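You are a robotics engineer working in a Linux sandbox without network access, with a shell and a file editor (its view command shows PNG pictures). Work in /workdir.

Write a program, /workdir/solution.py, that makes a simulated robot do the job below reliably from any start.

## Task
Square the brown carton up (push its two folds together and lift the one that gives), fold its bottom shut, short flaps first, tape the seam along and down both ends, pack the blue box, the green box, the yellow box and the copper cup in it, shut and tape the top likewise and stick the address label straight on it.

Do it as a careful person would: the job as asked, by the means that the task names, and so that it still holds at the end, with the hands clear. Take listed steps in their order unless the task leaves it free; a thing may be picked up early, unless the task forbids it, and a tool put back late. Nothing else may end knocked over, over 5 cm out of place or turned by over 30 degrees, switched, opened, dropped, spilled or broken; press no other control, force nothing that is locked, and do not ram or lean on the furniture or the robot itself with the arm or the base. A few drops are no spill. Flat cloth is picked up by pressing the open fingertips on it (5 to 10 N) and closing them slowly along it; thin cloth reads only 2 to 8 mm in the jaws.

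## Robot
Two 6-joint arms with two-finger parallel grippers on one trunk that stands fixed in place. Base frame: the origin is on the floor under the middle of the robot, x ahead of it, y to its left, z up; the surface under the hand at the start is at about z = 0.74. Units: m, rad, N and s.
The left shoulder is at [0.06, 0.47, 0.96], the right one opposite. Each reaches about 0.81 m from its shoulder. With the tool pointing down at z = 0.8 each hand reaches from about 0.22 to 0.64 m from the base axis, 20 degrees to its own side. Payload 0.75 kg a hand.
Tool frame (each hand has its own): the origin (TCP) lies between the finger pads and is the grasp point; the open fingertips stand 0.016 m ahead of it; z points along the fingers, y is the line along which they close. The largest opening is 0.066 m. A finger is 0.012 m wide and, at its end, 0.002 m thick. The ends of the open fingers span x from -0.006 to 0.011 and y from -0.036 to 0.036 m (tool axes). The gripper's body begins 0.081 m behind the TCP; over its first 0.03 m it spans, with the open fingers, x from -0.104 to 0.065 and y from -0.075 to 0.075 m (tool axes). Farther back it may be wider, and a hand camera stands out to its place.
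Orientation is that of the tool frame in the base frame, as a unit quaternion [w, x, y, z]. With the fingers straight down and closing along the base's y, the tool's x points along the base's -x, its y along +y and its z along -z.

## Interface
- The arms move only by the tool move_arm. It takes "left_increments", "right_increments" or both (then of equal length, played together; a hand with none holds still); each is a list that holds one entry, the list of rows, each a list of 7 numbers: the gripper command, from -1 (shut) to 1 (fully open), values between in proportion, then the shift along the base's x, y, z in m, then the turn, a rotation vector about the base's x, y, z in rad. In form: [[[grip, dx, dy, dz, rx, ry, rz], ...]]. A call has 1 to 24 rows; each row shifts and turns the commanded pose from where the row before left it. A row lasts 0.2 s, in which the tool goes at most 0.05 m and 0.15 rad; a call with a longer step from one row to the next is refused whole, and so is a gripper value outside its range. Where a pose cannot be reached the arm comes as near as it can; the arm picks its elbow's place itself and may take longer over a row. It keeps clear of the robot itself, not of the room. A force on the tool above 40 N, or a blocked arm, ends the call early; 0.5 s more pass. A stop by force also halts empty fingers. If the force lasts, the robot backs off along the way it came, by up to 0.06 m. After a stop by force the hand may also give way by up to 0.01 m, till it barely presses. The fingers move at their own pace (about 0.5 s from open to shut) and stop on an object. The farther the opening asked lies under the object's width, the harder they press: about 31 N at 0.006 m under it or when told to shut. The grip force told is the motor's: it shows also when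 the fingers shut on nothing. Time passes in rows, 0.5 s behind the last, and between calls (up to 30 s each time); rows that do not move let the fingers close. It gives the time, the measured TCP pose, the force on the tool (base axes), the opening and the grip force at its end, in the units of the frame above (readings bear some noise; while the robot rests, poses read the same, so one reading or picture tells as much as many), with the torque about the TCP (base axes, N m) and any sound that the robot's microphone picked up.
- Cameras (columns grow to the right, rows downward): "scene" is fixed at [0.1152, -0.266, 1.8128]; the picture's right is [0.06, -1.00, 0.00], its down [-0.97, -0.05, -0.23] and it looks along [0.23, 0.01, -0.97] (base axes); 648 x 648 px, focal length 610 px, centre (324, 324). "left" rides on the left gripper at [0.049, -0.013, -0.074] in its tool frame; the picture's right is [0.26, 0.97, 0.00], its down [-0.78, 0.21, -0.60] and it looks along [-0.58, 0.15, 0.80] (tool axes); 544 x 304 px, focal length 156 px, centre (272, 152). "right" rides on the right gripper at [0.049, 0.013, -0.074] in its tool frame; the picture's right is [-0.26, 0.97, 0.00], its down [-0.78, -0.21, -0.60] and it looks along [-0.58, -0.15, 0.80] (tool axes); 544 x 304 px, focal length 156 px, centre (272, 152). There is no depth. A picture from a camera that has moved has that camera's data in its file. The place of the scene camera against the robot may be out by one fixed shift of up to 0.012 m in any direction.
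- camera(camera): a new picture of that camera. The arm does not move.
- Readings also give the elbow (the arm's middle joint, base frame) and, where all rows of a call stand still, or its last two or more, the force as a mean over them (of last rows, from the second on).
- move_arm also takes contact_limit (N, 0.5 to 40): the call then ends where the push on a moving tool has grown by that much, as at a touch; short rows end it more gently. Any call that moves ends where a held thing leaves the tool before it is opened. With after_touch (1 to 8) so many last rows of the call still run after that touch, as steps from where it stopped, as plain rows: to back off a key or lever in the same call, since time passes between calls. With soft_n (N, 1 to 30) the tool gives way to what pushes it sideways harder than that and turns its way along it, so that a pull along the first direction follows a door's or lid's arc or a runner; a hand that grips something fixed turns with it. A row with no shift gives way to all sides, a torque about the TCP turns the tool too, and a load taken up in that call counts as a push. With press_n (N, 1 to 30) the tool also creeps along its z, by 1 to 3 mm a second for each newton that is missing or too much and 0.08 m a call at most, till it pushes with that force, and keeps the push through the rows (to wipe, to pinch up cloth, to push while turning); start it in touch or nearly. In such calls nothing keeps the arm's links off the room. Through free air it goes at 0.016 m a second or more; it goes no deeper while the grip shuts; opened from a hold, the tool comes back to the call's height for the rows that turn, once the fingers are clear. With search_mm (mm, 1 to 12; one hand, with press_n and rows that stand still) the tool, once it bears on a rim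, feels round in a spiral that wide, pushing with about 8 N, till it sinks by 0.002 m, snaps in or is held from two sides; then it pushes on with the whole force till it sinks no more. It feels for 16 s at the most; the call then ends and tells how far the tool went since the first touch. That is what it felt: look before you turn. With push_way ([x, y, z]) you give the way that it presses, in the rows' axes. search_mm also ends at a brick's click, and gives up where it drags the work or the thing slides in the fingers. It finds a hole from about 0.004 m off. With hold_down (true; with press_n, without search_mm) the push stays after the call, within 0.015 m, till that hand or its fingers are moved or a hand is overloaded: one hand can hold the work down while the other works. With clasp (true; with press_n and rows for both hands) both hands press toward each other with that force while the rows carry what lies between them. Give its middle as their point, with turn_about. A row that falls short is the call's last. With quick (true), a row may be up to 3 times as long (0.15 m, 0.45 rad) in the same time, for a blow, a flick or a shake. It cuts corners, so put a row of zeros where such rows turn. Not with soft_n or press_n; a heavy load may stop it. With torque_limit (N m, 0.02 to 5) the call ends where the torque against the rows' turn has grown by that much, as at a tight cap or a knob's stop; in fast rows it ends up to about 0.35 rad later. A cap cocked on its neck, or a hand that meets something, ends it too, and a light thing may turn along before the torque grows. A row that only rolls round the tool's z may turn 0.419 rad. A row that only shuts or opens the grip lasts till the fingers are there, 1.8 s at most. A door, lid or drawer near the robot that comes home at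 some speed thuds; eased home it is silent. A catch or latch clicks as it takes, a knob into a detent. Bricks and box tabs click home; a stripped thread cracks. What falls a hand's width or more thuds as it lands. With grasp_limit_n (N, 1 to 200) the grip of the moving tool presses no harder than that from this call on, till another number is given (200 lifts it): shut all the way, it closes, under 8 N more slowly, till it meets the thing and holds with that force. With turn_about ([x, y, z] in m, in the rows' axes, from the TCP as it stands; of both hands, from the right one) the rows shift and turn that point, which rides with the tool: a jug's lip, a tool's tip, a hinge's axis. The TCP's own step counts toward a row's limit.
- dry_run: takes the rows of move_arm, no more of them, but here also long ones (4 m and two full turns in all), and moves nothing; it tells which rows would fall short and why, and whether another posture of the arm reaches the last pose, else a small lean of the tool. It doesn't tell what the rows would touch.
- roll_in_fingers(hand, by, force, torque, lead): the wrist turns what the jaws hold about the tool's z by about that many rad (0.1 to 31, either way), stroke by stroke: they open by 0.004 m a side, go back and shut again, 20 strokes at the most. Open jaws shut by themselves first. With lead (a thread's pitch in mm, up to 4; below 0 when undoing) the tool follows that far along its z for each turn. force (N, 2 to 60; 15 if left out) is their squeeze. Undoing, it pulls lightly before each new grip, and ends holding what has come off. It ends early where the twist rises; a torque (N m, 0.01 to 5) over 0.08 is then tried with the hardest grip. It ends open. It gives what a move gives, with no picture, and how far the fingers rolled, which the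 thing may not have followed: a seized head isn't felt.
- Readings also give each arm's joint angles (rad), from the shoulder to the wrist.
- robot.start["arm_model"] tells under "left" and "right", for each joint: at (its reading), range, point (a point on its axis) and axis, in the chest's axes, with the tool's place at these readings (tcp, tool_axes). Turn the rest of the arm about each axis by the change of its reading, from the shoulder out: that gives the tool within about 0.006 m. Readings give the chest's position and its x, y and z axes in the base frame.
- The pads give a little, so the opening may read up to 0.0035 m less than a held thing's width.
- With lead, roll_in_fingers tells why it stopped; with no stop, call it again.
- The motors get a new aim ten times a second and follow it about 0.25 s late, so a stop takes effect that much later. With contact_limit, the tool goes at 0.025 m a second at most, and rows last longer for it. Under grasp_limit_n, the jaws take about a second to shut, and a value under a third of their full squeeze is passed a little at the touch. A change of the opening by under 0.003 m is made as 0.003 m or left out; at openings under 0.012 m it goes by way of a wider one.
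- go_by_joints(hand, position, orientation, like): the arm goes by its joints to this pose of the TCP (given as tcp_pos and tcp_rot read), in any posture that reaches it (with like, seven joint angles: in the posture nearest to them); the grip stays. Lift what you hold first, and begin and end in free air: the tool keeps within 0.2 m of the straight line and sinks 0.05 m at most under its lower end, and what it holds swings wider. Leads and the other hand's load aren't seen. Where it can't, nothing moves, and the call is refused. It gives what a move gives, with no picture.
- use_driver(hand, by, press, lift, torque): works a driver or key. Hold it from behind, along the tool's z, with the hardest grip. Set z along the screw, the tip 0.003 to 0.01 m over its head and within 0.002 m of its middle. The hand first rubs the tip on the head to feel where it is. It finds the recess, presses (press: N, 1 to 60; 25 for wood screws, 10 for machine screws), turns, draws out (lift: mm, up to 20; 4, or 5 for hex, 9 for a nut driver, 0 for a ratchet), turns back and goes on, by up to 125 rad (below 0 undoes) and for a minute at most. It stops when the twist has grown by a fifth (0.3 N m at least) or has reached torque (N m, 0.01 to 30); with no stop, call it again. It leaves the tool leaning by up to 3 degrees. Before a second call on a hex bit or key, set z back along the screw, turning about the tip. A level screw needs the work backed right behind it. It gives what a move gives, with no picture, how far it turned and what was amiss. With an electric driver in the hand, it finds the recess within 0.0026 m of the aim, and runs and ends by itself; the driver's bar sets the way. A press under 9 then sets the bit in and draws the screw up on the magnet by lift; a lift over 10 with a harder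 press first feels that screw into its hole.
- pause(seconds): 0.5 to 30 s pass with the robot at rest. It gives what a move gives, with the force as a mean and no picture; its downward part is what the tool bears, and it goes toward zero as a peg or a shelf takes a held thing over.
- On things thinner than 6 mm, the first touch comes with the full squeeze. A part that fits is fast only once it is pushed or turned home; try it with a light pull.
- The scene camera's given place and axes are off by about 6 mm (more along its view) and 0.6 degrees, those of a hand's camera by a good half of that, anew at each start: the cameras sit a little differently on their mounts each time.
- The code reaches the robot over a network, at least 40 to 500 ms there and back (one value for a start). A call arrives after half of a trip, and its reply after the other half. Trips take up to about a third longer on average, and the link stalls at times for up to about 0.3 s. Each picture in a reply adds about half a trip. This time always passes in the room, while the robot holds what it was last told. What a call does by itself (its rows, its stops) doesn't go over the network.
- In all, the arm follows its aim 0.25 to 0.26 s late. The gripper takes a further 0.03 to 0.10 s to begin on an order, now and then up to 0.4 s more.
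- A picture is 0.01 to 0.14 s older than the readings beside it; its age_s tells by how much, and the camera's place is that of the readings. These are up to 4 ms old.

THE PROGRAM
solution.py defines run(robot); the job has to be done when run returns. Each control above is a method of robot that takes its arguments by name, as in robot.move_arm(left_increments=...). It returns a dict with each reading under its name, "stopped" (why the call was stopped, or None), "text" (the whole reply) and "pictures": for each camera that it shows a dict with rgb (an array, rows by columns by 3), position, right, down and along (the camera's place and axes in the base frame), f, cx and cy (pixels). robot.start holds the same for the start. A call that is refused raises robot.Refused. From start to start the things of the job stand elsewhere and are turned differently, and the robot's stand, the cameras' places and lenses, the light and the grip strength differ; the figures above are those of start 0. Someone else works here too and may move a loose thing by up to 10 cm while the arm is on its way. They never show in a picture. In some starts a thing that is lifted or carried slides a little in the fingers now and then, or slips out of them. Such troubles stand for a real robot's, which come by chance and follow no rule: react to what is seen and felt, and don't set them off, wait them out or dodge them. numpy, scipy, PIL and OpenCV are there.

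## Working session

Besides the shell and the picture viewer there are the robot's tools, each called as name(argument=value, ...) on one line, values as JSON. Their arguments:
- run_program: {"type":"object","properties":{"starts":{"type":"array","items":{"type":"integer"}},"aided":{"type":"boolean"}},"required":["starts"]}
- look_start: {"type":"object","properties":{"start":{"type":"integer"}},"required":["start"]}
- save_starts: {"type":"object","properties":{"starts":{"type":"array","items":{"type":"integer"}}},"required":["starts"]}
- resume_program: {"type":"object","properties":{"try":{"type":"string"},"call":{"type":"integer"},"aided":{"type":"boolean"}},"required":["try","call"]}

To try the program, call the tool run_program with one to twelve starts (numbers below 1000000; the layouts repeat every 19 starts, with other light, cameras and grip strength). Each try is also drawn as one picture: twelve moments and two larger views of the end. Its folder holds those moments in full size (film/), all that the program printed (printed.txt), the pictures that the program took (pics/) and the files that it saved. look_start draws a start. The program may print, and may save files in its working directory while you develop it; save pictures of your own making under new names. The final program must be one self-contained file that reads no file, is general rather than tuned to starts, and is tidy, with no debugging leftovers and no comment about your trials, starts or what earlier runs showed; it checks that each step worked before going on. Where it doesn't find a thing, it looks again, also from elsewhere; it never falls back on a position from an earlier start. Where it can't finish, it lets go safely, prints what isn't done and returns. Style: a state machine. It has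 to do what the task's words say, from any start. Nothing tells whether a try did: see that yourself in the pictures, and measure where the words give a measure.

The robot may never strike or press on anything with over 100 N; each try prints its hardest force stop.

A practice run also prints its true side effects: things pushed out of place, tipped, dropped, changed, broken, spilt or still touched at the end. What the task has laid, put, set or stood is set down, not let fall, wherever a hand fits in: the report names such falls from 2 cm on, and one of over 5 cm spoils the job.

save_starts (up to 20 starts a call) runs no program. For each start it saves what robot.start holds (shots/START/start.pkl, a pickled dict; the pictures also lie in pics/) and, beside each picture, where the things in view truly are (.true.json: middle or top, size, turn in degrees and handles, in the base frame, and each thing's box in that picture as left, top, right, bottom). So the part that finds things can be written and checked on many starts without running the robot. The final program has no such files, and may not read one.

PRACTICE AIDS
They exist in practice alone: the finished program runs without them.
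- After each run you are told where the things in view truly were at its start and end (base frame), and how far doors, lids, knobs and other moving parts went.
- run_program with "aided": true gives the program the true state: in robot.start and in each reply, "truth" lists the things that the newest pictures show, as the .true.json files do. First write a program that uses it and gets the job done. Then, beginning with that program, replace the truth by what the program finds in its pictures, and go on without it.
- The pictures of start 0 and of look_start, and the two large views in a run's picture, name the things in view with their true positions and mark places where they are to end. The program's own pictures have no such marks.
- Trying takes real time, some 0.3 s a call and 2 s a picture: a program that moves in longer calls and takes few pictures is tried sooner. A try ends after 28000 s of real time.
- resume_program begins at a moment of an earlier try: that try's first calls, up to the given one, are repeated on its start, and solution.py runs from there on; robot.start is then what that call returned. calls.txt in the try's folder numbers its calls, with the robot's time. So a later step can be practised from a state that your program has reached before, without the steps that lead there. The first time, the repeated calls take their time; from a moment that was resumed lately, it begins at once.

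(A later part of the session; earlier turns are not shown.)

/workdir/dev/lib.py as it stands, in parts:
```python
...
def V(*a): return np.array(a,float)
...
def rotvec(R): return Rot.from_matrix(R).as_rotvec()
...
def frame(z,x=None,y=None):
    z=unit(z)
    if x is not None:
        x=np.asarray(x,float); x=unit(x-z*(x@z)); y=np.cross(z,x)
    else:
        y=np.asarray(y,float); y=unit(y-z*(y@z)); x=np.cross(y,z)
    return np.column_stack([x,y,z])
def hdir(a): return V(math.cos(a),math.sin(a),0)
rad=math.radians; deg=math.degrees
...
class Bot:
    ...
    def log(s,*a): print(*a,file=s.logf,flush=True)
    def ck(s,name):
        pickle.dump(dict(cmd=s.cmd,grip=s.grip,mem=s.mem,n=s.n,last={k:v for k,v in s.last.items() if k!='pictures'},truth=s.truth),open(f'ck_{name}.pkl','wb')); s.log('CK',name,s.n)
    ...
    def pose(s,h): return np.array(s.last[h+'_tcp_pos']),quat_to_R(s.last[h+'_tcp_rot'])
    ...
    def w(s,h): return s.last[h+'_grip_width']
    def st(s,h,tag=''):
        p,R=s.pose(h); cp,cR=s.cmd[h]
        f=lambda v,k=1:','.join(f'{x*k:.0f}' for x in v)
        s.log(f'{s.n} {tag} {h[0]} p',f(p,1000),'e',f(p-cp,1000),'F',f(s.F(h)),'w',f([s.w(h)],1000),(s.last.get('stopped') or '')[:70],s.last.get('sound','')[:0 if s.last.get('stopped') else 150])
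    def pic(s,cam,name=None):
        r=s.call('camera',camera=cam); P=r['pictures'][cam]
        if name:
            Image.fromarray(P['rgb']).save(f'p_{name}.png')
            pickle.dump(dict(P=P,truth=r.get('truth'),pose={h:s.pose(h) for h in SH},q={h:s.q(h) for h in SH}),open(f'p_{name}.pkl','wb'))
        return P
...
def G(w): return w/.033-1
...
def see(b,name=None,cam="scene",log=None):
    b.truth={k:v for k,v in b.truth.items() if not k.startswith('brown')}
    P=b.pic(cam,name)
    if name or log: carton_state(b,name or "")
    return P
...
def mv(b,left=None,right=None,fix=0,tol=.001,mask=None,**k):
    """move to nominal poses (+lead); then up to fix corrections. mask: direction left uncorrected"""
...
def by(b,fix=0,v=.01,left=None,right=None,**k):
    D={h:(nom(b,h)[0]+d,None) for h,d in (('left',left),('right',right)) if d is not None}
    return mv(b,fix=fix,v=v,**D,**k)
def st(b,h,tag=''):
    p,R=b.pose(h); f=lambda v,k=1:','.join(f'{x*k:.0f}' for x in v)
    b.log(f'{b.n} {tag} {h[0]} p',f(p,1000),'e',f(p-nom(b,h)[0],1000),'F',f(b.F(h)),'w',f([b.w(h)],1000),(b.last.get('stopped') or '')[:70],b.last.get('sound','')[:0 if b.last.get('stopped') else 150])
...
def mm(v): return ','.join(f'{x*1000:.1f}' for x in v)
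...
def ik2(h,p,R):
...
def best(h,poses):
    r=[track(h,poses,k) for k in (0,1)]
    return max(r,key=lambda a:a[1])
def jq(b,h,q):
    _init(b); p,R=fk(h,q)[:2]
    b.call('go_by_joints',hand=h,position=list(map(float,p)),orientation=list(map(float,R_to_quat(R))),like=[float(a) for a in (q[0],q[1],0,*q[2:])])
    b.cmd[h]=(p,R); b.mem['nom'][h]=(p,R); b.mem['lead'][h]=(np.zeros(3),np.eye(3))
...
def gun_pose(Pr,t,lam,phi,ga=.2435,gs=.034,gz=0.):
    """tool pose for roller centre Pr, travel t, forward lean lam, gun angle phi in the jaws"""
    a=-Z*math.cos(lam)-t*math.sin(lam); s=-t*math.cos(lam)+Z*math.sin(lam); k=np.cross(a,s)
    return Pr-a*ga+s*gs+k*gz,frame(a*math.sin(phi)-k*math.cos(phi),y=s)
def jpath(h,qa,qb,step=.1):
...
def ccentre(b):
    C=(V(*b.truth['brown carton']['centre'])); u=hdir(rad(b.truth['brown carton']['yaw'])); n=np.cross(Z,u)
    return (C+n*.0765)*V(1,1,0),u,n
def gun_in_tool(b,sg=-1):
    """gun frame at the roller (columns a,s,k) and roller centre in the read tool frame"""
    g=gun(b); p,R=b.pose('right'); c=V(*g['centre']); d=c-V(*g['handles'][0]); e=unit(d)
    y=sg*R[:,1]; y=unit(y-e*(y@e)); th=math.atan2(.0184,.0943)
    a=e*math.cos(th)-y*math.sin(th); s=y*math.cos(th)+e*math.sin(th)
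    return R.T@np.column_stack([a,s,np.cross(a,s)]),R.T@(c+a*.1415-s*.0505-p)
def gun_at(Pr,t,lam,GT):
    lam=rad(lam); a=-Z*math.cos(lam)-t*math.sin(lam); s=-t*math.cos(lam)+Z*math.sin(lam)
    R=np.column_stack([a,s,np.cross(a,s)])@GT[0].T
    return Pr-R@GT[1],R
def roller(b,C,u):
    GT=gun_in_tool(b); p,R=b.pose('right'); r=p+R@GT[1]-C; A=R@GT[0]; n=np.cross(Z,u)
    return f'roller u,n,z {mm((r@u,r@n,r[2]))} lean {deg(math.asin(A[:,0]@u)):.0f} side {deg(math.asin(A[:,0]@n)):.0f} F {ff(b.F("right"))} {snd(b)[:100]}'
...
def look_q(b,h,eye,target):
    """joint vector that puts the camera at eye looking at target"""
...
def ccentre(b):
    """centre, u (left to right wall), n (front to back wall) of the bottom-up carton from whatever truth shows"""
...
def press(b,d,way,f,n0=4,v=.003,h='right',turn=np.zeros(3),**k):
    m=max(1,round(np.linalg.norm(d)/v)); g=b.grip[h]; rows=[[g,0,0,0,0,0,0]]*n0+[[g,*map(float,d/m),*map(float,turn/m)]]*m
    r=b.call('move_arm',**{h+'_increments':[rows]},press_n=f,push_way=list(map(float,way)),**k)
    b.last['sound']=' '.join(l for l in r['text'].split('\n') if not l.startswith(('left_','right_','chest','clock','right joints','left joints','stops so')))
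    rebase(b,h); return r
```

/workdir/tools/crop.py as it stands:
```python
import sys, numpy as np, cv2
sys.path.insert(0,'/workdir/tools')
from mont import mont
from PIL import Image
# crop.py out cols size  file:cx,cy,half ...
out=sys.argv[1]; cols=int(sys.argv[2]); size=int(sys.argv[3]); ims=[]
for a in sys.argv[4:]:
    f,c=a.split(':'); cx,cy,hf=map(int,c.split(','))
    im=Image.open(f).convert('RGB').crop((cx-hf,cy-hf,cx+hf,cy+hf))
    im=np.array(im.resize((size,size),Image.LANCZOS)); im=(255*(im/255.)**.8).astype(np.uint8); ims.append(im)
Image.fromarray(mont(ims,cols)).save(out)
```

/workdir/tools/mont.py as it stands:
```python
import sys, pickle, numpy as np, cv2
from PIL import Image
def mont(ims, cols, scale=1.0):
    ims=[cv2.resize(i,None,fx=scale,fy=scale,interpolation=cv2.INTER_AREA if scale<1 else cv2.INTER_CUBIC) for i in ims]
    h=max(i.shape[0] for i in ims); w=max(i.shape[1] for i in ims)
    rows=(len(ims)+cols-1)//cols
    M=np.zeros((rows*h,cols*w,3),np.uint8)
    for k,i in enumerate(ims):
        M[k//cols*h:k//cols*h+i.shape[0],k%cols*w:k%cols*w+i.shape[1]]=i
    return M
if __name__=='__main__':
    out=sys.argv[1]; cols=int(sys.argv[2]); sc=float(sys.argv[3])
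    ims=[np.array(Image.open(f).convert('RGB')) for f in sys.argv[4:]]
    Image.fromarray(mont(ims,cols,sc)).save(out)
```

```bash
cd /workdir
cat > solution.py <<'E'
import sys; sys.path.insert(0,'/workdir/dev')
from lib import *
def run(robot):
    b=Bot(robot,ck='/workdir/runs/058_start6/ck_a.pkl')
    see(b); b.pic('right'); C,u,n=ccentre(b); t=-u; GT=gun_in_tool(b)
    P=lambda uu,z,lam,nn=0:gun_at(C+u*uu+n*nn+Z*z,t,lam,GT)
    def L(tag,pic=False):
        see(b,tag if pic else None); b.pic('right'); C2,u2,_=ccentre(b); b.log(b.n,tag,roller(b,C2,u2)[12:][:160],'M %.2f'%(V(*b.last['right_moment'])@n),'w',mm([b.w('right')]),'C',mm(C2[:2]))
    def M(uu,z,lam,nn,tag='',**k):
        mv(b,right=P(uu,z,lam,nn),v=.006,wv=.05,**k); L(f'{tag} {uu} {z} {lam}')
    L('s'); st(b,'left')
    p,R=b.pose('left'); b.log('left R',R[:,2],R[:,0],b.cmd['left'][0]-p)
    press(b,-u*.006,-Z,10,hold_down=True); L('hold')
    by(b,left=Z*.06,v=.01); st(b,'left'); L('left up')
    az=hdir(rad(-100)); tl=rad(55); Rb=frame(az*math.sin(tl)-Z*math.cos(tl),x=-az*math.cos(tl)-Z*math.sin(tl))
    tip=C-u*.04+n*.06
    mv(b,left=(tip+Z*.96-Rb[:,2]*.016,Rb,G(.03)),fix=1); st(b,'left')
    mv(b,left=(tip+Z*.935-Rb[:,2]*.016,Rb),fix=2)
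    press(b,np.zeros(3),-Z,12,h='left',n0=10,hold_down=True); st(b,'left'); L('brace',1); b.ck('a')
    C,u,n=ccentre(b); t=-u; GT=gun_in_tool(b)
    press(b,-u*.05,-Z,10,turn=rotvec(P(0,0,5)[1]@P(0,0,-5)[1].T)*0); L('roll1')
    press(b,-u*.05,-Z,10); L('roll2',1); b.ck('b')
    by(b,right=Z*.025); GT=gun_in_tool(b); L('up')
    for lam in (50,60,70):
        b.log(lam,best('right',[b.pose('right'),P(-.1,.95,20),P(-.14,.95,lam),P(-.14,.87,lam)])[1])
    M(-.11,.95,20,0); M(-.14,.945,60,0,fix=1); GT=gun_in_tool(b); M(-.14,.90,60,0,fix=1); M(-.134,.89,60,0,fix=2); b.ck('c')
    press(b,-Z*.02,u,10,n0=8); L('wall',1); b.pic('left','l1'); b.ck('d')
E
```

```text
(no output)
```

resume_program(try="058_start6", call=388, aided=true)

```text
start 6: the program ran to its end; ended at 522 s after 48 calls; force stops 0; side effects: spares carton back bottom is still touched; spares tape gun is still touched; picture: runs/059_start6/film.png
truly, at the start (base frame, m): brown carton middle [0.404, -0.076, 0.742], turned -85.0 degrees; blue box middle [0.508, 0.161, 0.756], turned -2.0 degrees; brown carton inside top [0.359, -0.08, 0.818], turned -85.0 degrees; green box middle [0.279, 0.096, 0.754], turned -139.0 degrees; yellow box middle [0.394, 0.172, 0.752], turned 152.0 degrees; copper cup middle [0.222, 0.193, 0.761], turned -90.0 degrees; address label middle [0.4, 0.306, 0.815], turned -93.0 degrees; brown carton left bottom flap middle [0.316, -0.048, 0.748], turned to 0.0 degrees (shut 90.0, open 0.0); brown carton front bottom flap middle [0.315, -0.084, 0.742], turned to 0.0 degrees (shut 90.0, open 0.0); brown carton left wall middle [0.401, -0.041, 0.748], turned to 2.0 degrees (shut 90.0, open 0.0); label feeder middle [0.426, 0.305, 0.777], turned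 -93.0 degrees; brown carton back bottom flap middle [0.328, -0.233, 0.751], turned to 0.0 degrees (shut 90.0, open 0.0); brown carton back wall middle [0.416, -0.225, 0.751], turned to 178.0 degrees (shut 90.0, open 0.0); brown carton left top flap middle [0.486, -0.034, 0.748], turned to 0.0 degrees (shut 90.0, open 0.0); brown carton front top flap middle [0.492, -0.069, 0.742], turned to 0.0 degrees (shut 90.0, open 0.0); brown carton back top flap middle [0.505, -0.218, 0.751], turned to 0.0 degrees (shut 90.0, open 0.0)
truly, at the end (base frame, m): brown carton middle [0.316, -0.27, 0.866], turned -48.0 degrees; blue box middle [0.508, 0.161, 0.756], turned -2.0 degrees; brown carton inside top [0.373, -0.219, 0.911], turned -48.0 degrees; green box middle [0.279, 0.096, 0.754], turned -139.0 degrees; yellow box middle [0.394, 0.172, 0.752], turned 152.0 degrees; copper cup middle [0.222, 0.193, 0.761], turned -90.0 degrees; address label middle [0.4, 0.306, 0.815], turned -93.0 degrees; brown carton back bottom flap middle [0.401, -0.193, 0.917], turned to 90.3 degrees (shut 90.0, open 0.0); brown carton left bottom flap middle [0.324, -0.164, 0.913], turned to 90.0 degrees (shut 90.0, open 0.0); brown carton back wall middle [0.43, -0.168, 0.866], turned to 90.0 degrees (shut 90.0, open 0.0); brown carton left wall middle [0.298, -0.136, 0.866], turned to 90.0 degrees (shut 90.0, open 0.0); brown carton front bottom flap middle [0.344, -0.245, 0.917], turned to 90.2 degrees (shut 90.0, open 0.0); red tape gun middle [0.234, -0.062, 0.975], turned -48.0 degrees; brown carton right bottom flap middle [0.422, -0.274, 0.913], turned to 90.0 degrees (shut 90.0, open 0.0); brown carton back top flap middle [0.43, -0.168, 0.778], turned to 0.4 degrees (shut 90.0,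 open 0.0); brown carton left top flap middle [0.299, -0.136, 0.781], turned to -0.0 degrees (shut 90.0, open 0.0)
truly, parts that move: brown carton left bottom flap turns from 90 (shut) to 0 (open) degrees: 0 at the start, 0 to 90 on the way, 90 at the end; brown carton front bottom flap turns from 90 (shut) to 0 (open) degrees: 0 at the start, 0 to 90.3 on the way, 90.2 at the end; brown carton left wall turns from 90 (shut) to 0 (open) degrees: 2 at the start, 2 to 90.1 on the way, 90 at the end; brown carton back bottom flap turns from 90 (shut) to 0 (open) degrees: 0 at the start, 0 to 90.3 on the way, 90.3 at the end; brown carton back wall turns from 90 (shut) to 0 (open) degrees: 178 at the start, 89.9 to 178 on the way, 90 at the end; brown carton left top flap turns from 90 (shut) to 0 (open) degrees: 0 at the start, 0 to 0 on the way, -0 at the end; brown carton front top flap turns from 90 (shut) to 0 (open) degrees: 0 at the start, 0 to 0 on the way, 0 at the end; brown carton back top flap turns from 90 (shut) to 0 (open) degrees: 0 at the start, -3.7 to 0.4 on the way, 0.4 at the end
```

```bash
cd /workdir; cd $(ls -d runs/*|tail -1); pwd; cat log.txt | grep -v ' c\['| grep -v 'kw='; cat printed.txt | tail -5; python3 ../../tools/crop.py ../../view/a.png 3 450 p_brace.png:330,330,200 p_roll2.png:330,330,200 p_wall.png:330,330,200
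```

```text
/workdir/runs/059_start6
392 s  12.1,3.6,929.6 lean -6 side 1 F 8,1,10  heard: rip M 0.36 w 21.6 C 356.6,-221.8
392  l p 321,-146,939 e -10,-9,13 F 2,2,17 w 53  heard: rip
left R [ 0.2968 -0.5959 -0.7462] [-0.3415  0.6635 -0.6657] [-0.0101  0.0018 -0.0256]
395 hold  5.0,3.0,928.6 lean -6 side 1 F 7,1,11   M 0.44 w 21.6 C 356.6,-221.8
396  l p 312,-139,950 e -19,-1,-35 F -4,12,-4 w 53  
398 left up  2.2,-0.7,930.2 lean -6 side 2 F 7,3,13   M 0.53 w 21.9 C 361.6,-217.8
400  l p 380,-142,968 e 0,-2,-1 F 5,-5,3 w 30  
404  l p 382,-144,933 e 0,0,0 F 3,-4,12 w 30  
406 brace  1.2,-1.0,930.8 lean -7 side 2 F 6,1,12   M 0.50 w 21.9 C 361.6,-216.8
CK a 406
409 roll1  -47.2,-4.6,930.1 lean -6 side 1 F 7,1,12  heard: rip, rip, rip M 0.43 w 21.9 C 361.6,-216.8
412 roll2  -103.0,-6.5,930.0 lean -7 side 1 F 2,-1,8  heard: rip, rip, rip M 0.46 w 21.9 C 362.6,-215.8
CK b 412
415 up  -97.6,-18.4,943.4 lean -6 side -0 F -5,-6,-12   M 0.11 w 21.9 C 365.6,-213.8
50 0.25454502903525156
60 -9
70 -9
418  -0.11 0.95 20  -117.3,-8.6,943.8 lean 19 side -0 F -2,-10,-12   M 0.43 w 21.6 C 365.6,-213.8
423  -0.14 0.945 60  -148.6,-7.7,949.3 lean 59 side 0 F 2,-14,-7   M 0.61 w 21.6 C 365.6,-213.8
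427  -0.14 0.9 60  -144.9,-1.9,894.3 lean 59 side 0 F 1,1,-9   M 0.75 w 21.6 C 365.6,-213.8
432  -0.134 0.89 60  -136.7,-4.0,887.5 lean 59 side 0 F -3,20,-3   M 0.35 w 21.6 C 365.6,-213.8
CK c 432
435 wall  -127.2,5.2,849.3 lean 53 side 1 F -7,19,-4  heard: snap, rip M 1.03 w 22.8 C 372.9,-218.8
CK d 436
```

View /workdir/view/a.png

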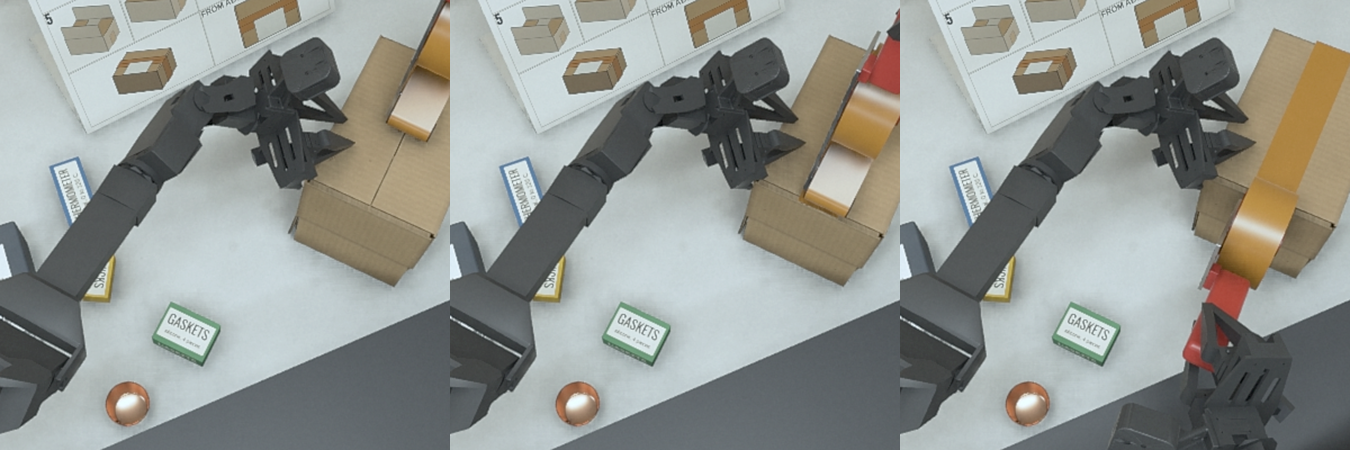

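```bash
cd /workdir; cat > solution.py <<'E'
import sys; sys.path.insert(0,'/workdir/dev')
from lib import *
def run(robot):
    b=Bot(robot,ck='/workdir/runs/059_start6/ck_d.pkl')
    see(b); b.pic('right'); C,u,n=ccentre(b); t=-u; GT=gun_in_tool(b)
    P=lambda uu,z,lam,nn=0:gun_at(C+u*uu+n*nn+Z*z,t,lam,GT)
    def L(tag,pic=False):
        see(b,tag if pic else None); b.pic('right'); C2,u2,_=ccentre(b); b.log(b.n,tag,roller(b,C2,u2)[12:][:160],'M %.2f'%(V(*b.last['right_moment'])@n),'w',mm([b.w('right')]),'C',mm(C2[:2]))
    def M(uu,z,lam,nn,tag='',**k):
        mv(b,right=P(uu,z,lam,nn),v=.006,wv=.05,**k); L(f'{tag} {uu} {z} {lam}')
    M(-.15,.86,50,0); M(-.17,.88,30,0); M(-.17,.97,20,0); M(-.1,.97,0,-.14); L('away',1)
    by(b,left=Z*.08); b.ck('a')
    jq(b,'left',look_q(b,'left',C-u*.24+Z*.97+n*.05,C-u*.11+Z*.88)); b.pic('left','l1')
E
```

```text
(no output)
```

resume_program(try="059_start6", call=436, aided=true)

```text
start 6: the program ran to its end; ended at 546 s after 20 calls; force stops 0; side effects: spares carton back bottom is still touched; spares tape gun is still touched; picture: runs/060_start6/film.png
truly, at the start (base frame, m): brown carton middle [0.404, -0.076, 0.742], turned -85.0 degrees; blue box middle [0.508, 0.161, 0.756], turned -2.0 degrees; brown carton inside top [0.359, -0.08, 0.818], turned -85.0 degrees; green box middle [0.279, 0.096, 0.754], turned -139.0 degrees; yellow box middle [0.394, 0.172, 0.752], turned 152.0 degrees; copper cup middle [0.222, 0.193, 0.761], turned -90.0 degrees; address label middle [0.4, 0.306, 0.815], turned -93.0 degrees; brown carton left bottom flap middle [0.316, -0.048, 0.748], turned to 0.0 degrees (shut 90.0, open 0.0); brown carton front bottom flap middle [0.315, -0.084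, 0.742], turned to 0.0 degrees (shut 90.0, open 0.0); brown carton left wall middle [0.401, -0.041, 0.748], turned to 2.0 degrees (shut 90.0, open 0.0); label feeder middle [0.426, 0.305, 0.777], turned -93.0 degrees; brown carton back bottom flap middle [0.328, -0.233, 0.751], turned to 0.0 degrees (shut 90.0, open 0.0); brown carton back wall middle [0.416, -0.225, 0.751], turned to 178.0 degrees (shut 90.0, open 0.0); brown carton left top flap middle [0.486, -0.034, 0.748], turned to 0.0 degrees (shut 90.0, open 0.0); brown carton front top flap middle [0.492, -0.069, 0.742], turned to 0.0 degrees (shut 90.0, open 0.0); brown carton back top flap middle [0.505, -0.218, 0.751], turned to 0.0 degrees (shut 90.0, open 0.0)
truly, at the end (base frame, m): brown carton middle [0.273, -0.223, 0.888], turned -39.0 degrees; blue box middle [0.508, 0.161, 0.756], turned -2.0 degrees; brown carton inside top [0.314, -0.157, 0.932], turned -39.0 degrees; green box middle [0.279, 0.096, 0.754], turned -139.0 degrees; yellow box middle [0.394, 0.172, 0.752], turned 152.0 degrees; copper cup middle [0.222, 0.193, 0.761], turned -90.0 degrees; address label middle [0.4, 0.306, 0.815], turned -93.0 degrees; brown carton left bottom flap middle [0.258, -0.111, 0.916], turned to 90.0 degrees (shut 90.0, open 0.0); brown carton back bottom flap middle [0.337, -0.126, 0.937], turned to 90.3 degrees (shut 90.0, open 0.0); brown carton left wall middle [0.238, -0.095, 0.861], turned to 90.0 degrees (shut 90.0, open 0.0); brown carton back wall middle [0.371, -0.104, 0.888], turned to 90.0 degrees (shut 90.0, open 0.0); brown carton front bottom flap middle [0.288, -0.186, 0.937], turned to 90.2 degrees (shut 90.0, open 0.0); red tape gun middle [0.25, -0.281, 1.126], turned -46.0 degrees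; brown carton right bottom flap middle [0.368, -0.202, 0.952], turned to 90.0 degrees (shut 90.0, open 0.0); brown carton left top flap middle [0.254, -0.108, 0.779], turned to -0.0 degrees (shut 90.0, open 0.0); brown carton back top flap middle [0.386, -0.119, 0.802], turned to 2.2 degrees (shut 90.0, open 0.0)
truly, parts that move: brown carton left bottom flap turns from 90 (shut) to 0 (open) degrees: 0 at the start, 0 to 90 on the way, 90 at the end; brown carton front bottom flap turns from 90 (shut) to 0 (open) degrees: 0 at the start, 0 to 90.3 on the way, 90.2 at the end; brown carton left wall turns from 90 (shut) to 0 (open) degrees: 2 at the start, 2 to 90.1 on the way, 90 at the end; brown carton back bottom flap turns from 90 (shut) to 0 (open) degrees: 0 at the start, 0 to 90.3 on the way, 90.3 at the end; brown carton back wall turns from 90 (shut) to 0 (open) degrees: 178 at the start, 89.9 to 178 on the way, 90 at the end; brown carton left top flap turns from 90 (shut) to 0 (open) degrees: 0 at the start, 0 to 0 on the way, -0 at the end; brown carton front top flap turns from 90 (shut) to 0 (open) degrees: 0 at the start, 0 to 0 on the way, 0 at the end; brown carton back top flap turns from 90 (shut) to 0 (open) degrees: 0 at the start, 0 to 2.2 on the way, 2.2 at the end
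```

```bash
cd /workdir; cd $(ls -d runs/*|tail -1); pwd; cat log.txt | grep -v ' c\['| grep -v 'kw='; cat printed.txt | tail -5; python3 ../../tools/crop.py ../../view/a.png 2 500 p_away.png:460,330,130 p_l1.png:272,152,150
```

```text
/workdir/runs/060_start6
441  -0.15 0.86 50  -137.3,2.0,867.5 lean 51 side -0 F 2,-7,-7   M 0.56 w 22.8 C 372.9,-218.8
444  -0.17 0.88 30  -159.2,-0.9,882.1 lean 32 side -2 F -1,14,-0   M 0.22 w 22.8 C 372.9,-218.8
    445 ['heard: snap']
447  -0.17 0.97 20  -155.9,3.0,977.9 lean 22 side -1 F -2,-8,-12  heard: snap M 0.38 w 22.5 C 372.9,-218.8
451  -0.1 0.97 0  -78.5,-130.8,981.9 lean 3 side 1 F 2,6,4   M 0.06 w 22.5 C 372.9,-218.8
453 away  -78.5,-130.8,981.9 lean 3 side 1 F 2,6,4   M 0.06 w 22.5 C 372.9,-218.8
CK a 454
```

View /workdir/view/a.png

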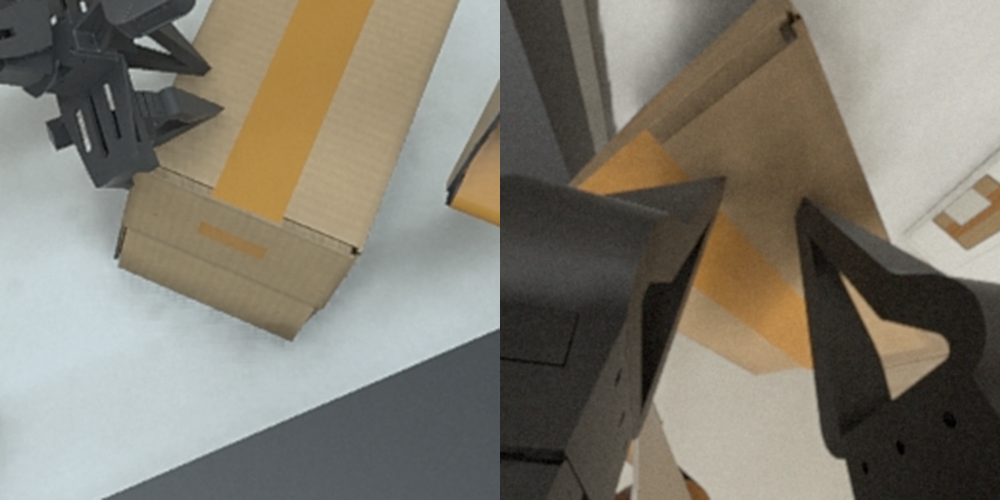

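```bash
cd /workdir
cat > dev/t.py <<'E'
from lib import *
for phi in (45,52,59,66):
  print('phi',phi)
  for C in (V(.36,-.2,0),V(.36,-.25,0),V(.40,-.22,0),V(.33,-.22,0),V(.4,-.3,0)):
    row=[]
    for yaw in (-55,-48,-40,-32,-24,-16,-8,0):
        u=hdir(rad(yaw)); t=-u
        P=lambda uu,z,l:gun_pose(C+u*uu+Z*z,t,rad(l),rad(phi))
        a=best('right',[P(.14,.88,-20),P(.124,.88,-31),P(.13,.945,-15),P(.09,.93,-5),P(-.1,.93,-5),P(-.11,.945,20),P(-.14,.945,75),P(-.14,.88,75),P(-.12,.87,75)])
        row.append('%5.2f'%a[1])
    print(C[:2],' '.join(row))
C=V(.36,-.22,0);u=hdir(rad(-36));t=-u
P=lambda uu,z,l:gun_pose(C+u*uu+Z*z,t,rad(l),rad(59))
for a in [(.124,.88,-31),(.09,.93,-5),(-.1,.93,-5),(-.14,.945,75),(-.12,.87,75)]:
    p,R=P(*a); print(a,p,p-.2*R[:,2],ik2('right',p,R))
E
cd dev; python3 t.py
```

```text
phi 45
[ 0.36 -0.2 ] -9.00 -0.73 -0.83 -0.95 -9.00 -9.00 -9.00 -9.00
[ 0.36 -0.25] -0.79 -0.84 -0.95 -1.05 -9.00 -9.00 -9.00 -9.00
[ 0.4  -0.22] -0.70 -0.76 -0.89 -9.00 -9.00 -9.00 -9.00 -9.00
[ 0.33 -0.22] -9.00 -0.79 -0.87 -0.98 -1.07 -9.00 -9.00 -9.00
[ 0.4 -0.3] -0.87 -0.97 -1.06 -9.00 -9.00 -9.00 -9.00 -9.00
phi 52
[ 0.36 -0.2 ] -9.00 -9.00 -0.76 -0.89 -9.00 -9.00 -9.00 -9.00
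[ 0.36 -0.25] -0.72 -0.78 -0.90 -1.00 -9.00 -9.00 -9.00 -9.00
[ 0.4  -0.22] -9.00 -0.68 -0.83 -9.00 -9.00 -9.00 -9.00 -9.00
[ 0.33 -0.22] -9.00 -0.73 -0.81 -0.92 -9.00 -9.00 -9.00 -9.00
[ 0.4 -0.3] -0.81 -0.91 -9.00 -9.00 -9.00 -9.00 -9.00 -9.00
phi 59
[ 0.36 -0.2 ] -9.00 -9.00 -0.70 -9.00 -9.00 -9.00 -9.00 -9.00
[ 0.36 -0.25] -9.00 -0.72 -0.85 -9.00 -9.00 -9.00 -9.00 -9.00
[ 0.4  -0.22] -9.00 -0.60 -9.00 -9.00 -9.00 -9.00 -9.00 -9.00
[ 0.33 -0.22] -9.00 -9.00 -0.75 -0.88 -9.00 -9.00 -9.00 -9.00
[ 0.4 -0.3] -0.75 -0.86 -9.00 -9.00 -9.00 -9.00 -9.00 -9.00
phi 66
[ 0.36 -0.2 ] -9.00 -9.00 -9.00 -9.00 -9.00 -9.00 -9.00 -9.00
[ 0.36 -0.25] -9.00 -0.65 -9.00 -9.00 -9.00 -9.00 -9.00 -9.00
[ 0.4  -0.22] -9.00 -9.00 -9.00 -9.00 -9.00 -9.00 -9.00 -9.00
[ 0.33 -0.22] -9.00 -9.00 -0.69 -9.00 -9.00 -9.00 -9.00 -9.00
[ 0.4 -0.3] -0.69 -9.00 -9.00 -9.00 -9.00 -9.00 -9.00 -9.00
(0.124, 0.88, -31) [ 0.5854 -0.3837  1.0712] [ 0.5962 -0.519   1.2182] [array([-0.0911,  0.7596,  0.5356,  0.7801,  1.8874,  2.5004]), array([-0.0911,  0.7596,  0.5356, -2.3615, -1.8874, -0.6412])]
(0.09, 0.93, -5) [ 0.4774 -0.3053  1.1696] [ 0.4289 -0.3974  1.3404] [array([0.1943, 0.0996, 1.1742, 0.418 , 1.5083, 2.4681]), array([ 0.1943,  0.0996,  1.1742, -2.7236, -1.5083, -0.6735])]
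(-0.1, 0.93, -5) [ 0.3237 -0.1936  1.1696] [ 0.2752 -0.2857  1.3404] [array([ 0.7081, -0.2198,  1.5392,  0.2002,  1.3119,  2.9307]), array([ 0.7081, -0.2198,  1.5392, -2.9414, -1.3119, -0.2109])]
(-0.14, 0.945, 75) [ 0.0636 -0.0046  1.0409] [-0.1309  0.0094  1.0852] [array([ 1.9499,  0.6394,  1.2011, -1.2141,  1.9288, -2.618 ]), array([ 1.9499,  0.6394,  1.2011,  1.9275, -1.9288,  0.5236])]
(-0.12, 0.87, 75) [ 0.0798 -0.0164  0.9659] [-0.1148 -0.0024  1.0102] [array([ 1.9285,  0.6858,  1.3863, -1.1566,  1.8229, -2.4009]), array([ 1.9285,  0.6858,  1.3863,  1.985 , -1.8229,  0.7407])]
```

```bash
cd /workdir; sed -i 's/frame(a\*math.sin(phi)-k\*math.cos(phi),y=s)/frame(a*math.sin(phi)-k*math.cos(phi),y=-s)/' dev/lib.py; cd dev; python3 t.py
```

```text
phi 45
[ 0.36 -0.2 ] -9.00  0.28  0.45  0.52 -9.00 -9.00 -9.00 -9.00
[ 0.36 -0.25]  0.31  0.39  0.45  0.50 -9.00 -9.00 -9.00 -9.00
[ 0.4  -0.22]  0.19  0.40  0.53 -9.00 -9.00 -9.00 -9.00 -9.00
[ 0.33 -0.22] -9.00  0.32  0.39  0.45  0.47 -9.00 -9.00 -9.00
[ 0.4 -0.3]  0.42  0.48  0.45 -9.00 -9.00 -9.00 -9.00 -9.00
phi 52
[ 0.36 -0.2 ] -9.00 -9.00  0.34  0.41 -9.00 -9.00 -9.00 -9.00
[ 0.36 -0.25]  0.19  0.27  0.35  0.33 -9.00 -9.00 -9.00 -9.00
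[ 0.4  -0.22] -9.00  0.32  0.42 -9.00 -9.00 -9.00 -9.00 -9.00
[ 0.33 -0.22] -9.00  0.19  0.28  0.35 -9.00 -9.00 -9.00 -9.00
[ 0.4 -0.3]  0.31  0.37 -9.00 -9.00 -9.00 -9.00 -9.00 -9.00
phi 59
[ 0.36 -0.2 ] -9.00 -9.00  0.21 -9.00 -9.00 -9.00 -9.00 -9.00
[ 0.36 -0.25] -9.00  0.15  0.24 -9.00 -9.00 -9.00 -9.00 -9.00
[ 0.4  -0.22] -9.00  0.19 -9.00 -9.00 -9.00 -9.00 -9.00 -9.00
[ 0.33 -0.22] -9.00 -9.00  0.16  0.25 -9.00 -9.00 -9.00 -9.00
[ 0.4 -0.3]  0.19  0.27 -9.00 -9.00 -9.00 -9.00 -9.00 -9.00
phi 66
[ 0.36 -0.2 ] -9.00 -9.00 -9.00 -9.00 -9.00 -9.00 -9.00 -9.00
[ 0.36 -0.25] -9.00  0.02 -9.00 -9.00 -9.00 -9.00 -9.00 -9.00
[ 0.4  -0.22] -9.00 -9.00 -9.00 -9.00 -9.00 -9.00 -9.00 -9.00
[ 0.33 -0.22] -9.00 -9.00  0.04 -9.00 -9.00 -9.00 -9.00 -9.00
[ 0.4 -0.3]  0.07 -9.00 -9.00 -9.00 -9.00 -9.00 -9.00 -9.00
(0.124, 0.88, -31) [ 0.5854 -0.3837  1.0712] [ 0.5962 -0.519   1.2182] [array([-0.0911,  0.7596,  0.5356,  0.7801,  1.8874, -0.6412]), array([-0.0911,  0.7596,  0.5356, -2.3615, -1.8874,  2.5004])]
(0.09, 0.93, -5) [ 0.4774 -0.3053  1.1696] [ 0.4289 -0.3974  1.3404] [array([ 0.1943,  0.0996,  1.1742,  0.418 ,  1.5083, -0.6735]), array([ 0.1943,  0.0996,  1.1742, -2.7236, -1.5083,  2.4681])]
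(-0.1, 0.93, -5) [ 0.3237 -0.1936  1.1696] [ 0.2752 -0.2857  1.3404] [array([ 0.7081, -0.2198,  1.5392,  0.2002,  1.3119, -0.2109]), array([ 0.7081, -0.2198,  1.5392, -2.9414, -1.3119,  2.9307])]
(-0.14, 0.945, 75) [ 0.0636 -0.0046  1.0409] [-0.1309  0.0094  1.0852] [array([ 1.9499,  0.6394,  1.2011, -1.2141,  1.9288,  0.5236]), array([ 1.9499,  0.6394,  1.2011,  1.9275, -1.9288, -2.618 ])]
(-0.12, 0.87, 75) [ 0.0798 -0.0164  0.9659] [-0.1148 -0.0024  1.0102] [array([ 1.9285,  0.6858,  1.3863, -1.1566,  1.8229,  0.7407]), array([ 1.9285,  0.6858,  1.3863,  1.985 , -1.8229, -2.4009])]
```

```bash
cd /workdir; cat > solution.py <<'E'
import sys; sys.path.insert(0,'/workdir/dev')
from lib import *
def run(robot):
    b=Bot(robot,ck='/workdir/runs/059_start6/ck_b.pkl')
    see(b); b.pic('right'); C,u,n=ccentre(b); t=-u; GT=gun_in_tool(b)
    P=lambda uu,z,lam,nn=0:gun_at(C+u*uu+n*nn+Z*z,t,lam,GT)
    def L(tag,pic=False):
        see(b,tag if pic else None); b.pic('right'); C2,u2,_=ccentre(b); b.log(b.n,tag,roller(b,C2,u2)[12:][:160],'M %.2f'%(V(*b.last['right_moment'])@n),'w',mm([b.w('right')]),'C',mm(C2[:2]),b.truth['brown carton']['yaw'])
    def M(uu,z,lam,nn,tag='',**k):
        mv(b,right=P(uu,z,lam,nn),v=.006,wv=.05,**k); L(f'{tag} {uu} {z} {lam}')
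    by(b,right=Z*.02,left=-Z*.012)
    d=V(0,-.045,0); by(b,right=d,left=d,v=.005); press(b,np.zeros(3),-Z,14,h='left',n0=10,hold_down=True); L('drag')
    C,u,n=ccentre(b); t=-u; GT=gun_in_tool(b)
    for lam in (66,70,74,78):
        b.log(lam,best('right',[b.pose('right'),P(-.1,.95,20),P(-.14,.95,lam),P(-.14,.87,lam)])[1])
    M(-.11,.95,20,0); M(-.135,.945,74,0,fix=1); GT=gun_in_tool(b); M(-.14,.92,74,0,fix=1); M(-.134,.898,74,0,fix=2); b.ck('a')
    press(b,np.zeros(3),u,8,n0=10,hold_down=True); L('touch')
    press(b,-Z*.02,u,8,n0=2); L('wall',1); b.ck('b')
    GT=gun_in_tool(b); r=b.pose('right'); z=(r[0]+r[1]@GT[1])[2]
    for lam in (62,54,46,38):
        M(-.122,z,lam,0,'cut',fix=1,mask=u)
    M(-.15,z,38,0); M(-.17,.97,20,0); M(-.1,.97,0,-.14); L('away',1); b.ck('c')
E
```

```text
(no output)
```

resume_program(try="059_start6", call=412, aided=true)

```text
start 6: the program ran to its end; ended at 561 s after 59 calls; force stops 0; side effects: spares carton back bottom is still touched; spares tape gun is still touched; picture: runs/061_start6/film.png
truly, at the start (base frame, m): brown carton middle [0.404, -0.076, 0.742], turned -85.0 degrees; blue box middle [0.508, 0.161, 0.756], turned -2.0 degrees; brown carton inside top [0.359, -0.08, 0.818], turned -85.0 degrees; green box middle [0.279, 0.096, 0.754], turned -139.0 degrees; yellow box middle [0.394, 0.172, 0.752], turned 152.0 degrees; copper cup middle [0.222, 0.193, 0.761], turned -90.0 degrees; address label middle [0.4, 0.306, 0.815], turned -93.0 degrees; brown carton left bottom flap middle [0.316, -0.048, 0.748], turned to 0.0 degrees (shut 90.0, open 0.0); brown carton front bottom flap middle [0.315, -0.084, 0.742], turned to 0.0 degrees (shut 90.0, open 0.0); brown carton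 left wall middle [0.401, -0.041, 0.748], turned to 2.0 degrees (shut 90.0, open 0.0); label feeder middle [0.426, 0.305, 0.777], turned -93.0 degrees; brown carton back bottom flap middle [0.328, -0.233, 0.751], turned to 0.0 degrees (shut 90.0, open 0.0); brown carton back wall middle [0.416, -0.225, 0.751], turned to 178.0 degrees (shut 90.0, open 0.0); brown carton left top flap middle [0.486, -0.034, 0.748], turned to 0.0 degrees (shut 90.0, open 0.0); brown carton front top flap middle [0.492, -0.069, 0.742], turned to 0.0 degrees (shut 90.0, open 0.0); brown carton back top flap middle [0.505, -0.218, 0.751], turned to 0.0 degrees (shut 90.0, open 0.0)
truly, at the end (base frame, m): brown carton middle [0.312, -0.269, 0.866], turned -49.0 degrees; blue box middle [0.508, 0.161, 0.756], turned -2.0 degrees; brown carton inside top [0.37, -0.219, 0.911], turned -49.0 degrees; green box middle [0.279, 0.096, 0.754], turned -139.0 degrees; yellow box middle [0.394, 0.172, 0.752], turned 152.0 degrees; copper cup middle [0.222, 0.193, 0.761], turned -90.0 degrees; address label middle [0.4, 0.306, 0.815], turned -93.0 degrees; brown carton back bottom flap middle [0.4, -0.193, 0.917], turned to 90.3 degrees (shut 90.0, open 0.0); brown carton left bottom flap middle [0.322, -0.163, 0.913], turned to 90.0 degrees (shut 90.0, open 0.0); brown carton front bottom flap middle [0.341, -0.244, 0.917], turned to 90.1 degrees (shut 90.0, open 0.0); brown carton back wall middle [0.429, -0.168, 0.866], turned to 90.0 degrees (shut 90.0, open 0.0); brown carton right bottom flap middle [0.418, -0.275, 0.913], turned to 90.1 degrees (shut 90.0, open 0.0); brown carton left wall middle [0.298, -0.134, 0.866], turned to 90.0 degrees (shut 90.0, open 0.0); red tape gun middle [0.239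, -0.268, 1.12], turned -21.0 degrees; brown carton right wall middle [0.443, -0.303, 0.866], turned to 90.0 degrees (shut 90.0, open 0.0); brown carton back top flap middle [0.429, -0.168, 0.778], turned to 0.4 degrees (shut 90.0, open 0.0)
truly, parts that move: brown carton left bottom flap turns from 90 (shut) to 0 (open) degrees: 0 at the start, 0 to 90 on the way, 90 at the end; brown carton front bottom flap turns from 90 (shut) to 0 (open) degrees: 0 at the start, 0 to 90.3 on the way, 90.1 at the end; brown carton left wall turns from 90 (shut) to 0 (open) degrees: 2 at the start, 2 to 90.1 on the way, 90 at the end; brown carton back bottom flap turns from 90 (shut) to 0 (open) degrees: 0 at the start, 0 to 90.3 on the way, 90.3 at the end; brown carton back wall turns from 90 (shut) to 0 (open) degrees: 178 at the start, 89.9 to 178 on the way, 90 at the end; brown carton left top flap turns from 90 (shut) to 0 (open) degrees: 0 at the start, 0 to 0 on the way, -0 at the end; brown carton front top flap turns from 90 (shut) to 0 (open) degrees: 0 at the start, 0 to 0 on the way, 0 at the end; brown carton back top flap turns from 90 (shut) to 0 (open) degrees: 0 at the start, -2.8 to 0.4 on the way, 0.4 at the end
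```

```bash
cd /workdir; cd $(ls -d runs/*|tail -1); pwd; cat log.txt | grep -v ' c\['| grep -v 'kw='; cat printed.txt | tail -5; python3 ../../tools/crop.py ../../view/a.png 2 400 p_wall.png:460,330,150 p_away.png:470,330,130
```

```text
/workdir/runs/061_start6
419 drag  -63.2,-45.2,935.3 lean -6 side -1 F 7,7,0   M -0.02 w 21.9 C 365.6,-213.8 -50.0
66 -9
70 -9
74 -9
78 -9
423  -0.11 0.95 20  -119.5,-4.3,940.8 lean 19 side -1 F -2,-10,-12   M 0.43 w 21.6 C 365.6,-213.8 -50.0
425 SHORT right hand out of reach, approached as far as the arm can: row 17 (row 17: the arm is stretched; short by 0.008 m and 0.017 rad)
427  -0.135 0.945 74  -137.7,-5.2,933.7 lean 72 side -0 F 1,-2,-2  right hand out of reach, approached as far as the arm can: row 17 (row 17: the arm is stretched; sh M 0.65 w 21.6 C 365.6,-213.8 -50.0
429 SHORT right hand out of reach, approached as far as the arm can: row 1 (row 1: the arm is stretched; short by 0.007 m and 0.0 rad)
431  -0.14 0.92 74  -136.8,-3.5,917.8 lean 74 side -0 F -1,4,-3  right hand out of reach, approached as far as the arm can: row 1 (row 1: the arm is stretched; shor M 0.51 w 21.6 C 365.6,-213.8 -50.0
436  -0.134 0.898 74  -140.4,3.9,903.7 lean 72 side 0 F 1,-8,-6   M 0.69 w 21.6 C 365.6,-213.8 -50.0
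CK a 436
439 touch  -127.0,4.0,879.0 lean 67 side 1 F -7,23,-6  heard: rip M 0.82 w 22.8 C 365.6,-213.8 -50.0
442 wall  -125.7,4.5,857.9 lean 67 side 0 F -9,22,-6  heard: rip M 1.00 w 22.8 C 369.7,-218.8 -49.0
CK b 442
446 cut -0.122 0.8578653910811017 62  -126.3,1.7,856.5 lean 62 side -2 F -6,21,-6   M 0.86 w 22.8 C 369.7,-218.8 -49.0
450 cut -0.122 0.8578653910811017 54  -127.3,1.9,854.9 lean 53 side -1 F -4,19,-4   M 0.78 w 22.8 C 369.7,-218.8 -49.0
454 cut -0.122 0.8578653910811017 46  -126.1,2.7,855.4 lean 46 side -1 F -1,13,-5   M 0.57 w 22.8 C 369.7,-218.8 -49.0
458 cut -0.122 0.8578653910811017 38  -130.1,4.5,852.9 lean 37 side -0 F -1,15,-1   M 0.50 w 22.8 C 369.7,-218.8 -49.0
461  -0.15 0.8578653910811017 38  -153.1,5.1,862.3 lean 37 side 0 F 2,-12,-7   M 0.60 w 22.8 C 369.7,-218.8 -49.0
    462 ['heard: snap']
465  -0.17 0.97 20  -174.2,12.7,965.8 lean 20 side 0 F -1,-2,-10   M 0.31 w 22.5 C 369.7,-218.8 -49.0
469  -0.1 0.97 0  -93.8,-127.3,976.7 lean 2 side 1 F 2,6,3   M 0.02 w 22.2 C 369.7,-218.8 -49.0
471 away  -93.8,-127.3,976.7 lean 2 side 1 F 2,6,3   M 0.02 w 22.2 C 369.7,-218.8 -49.0
CK c 471
```

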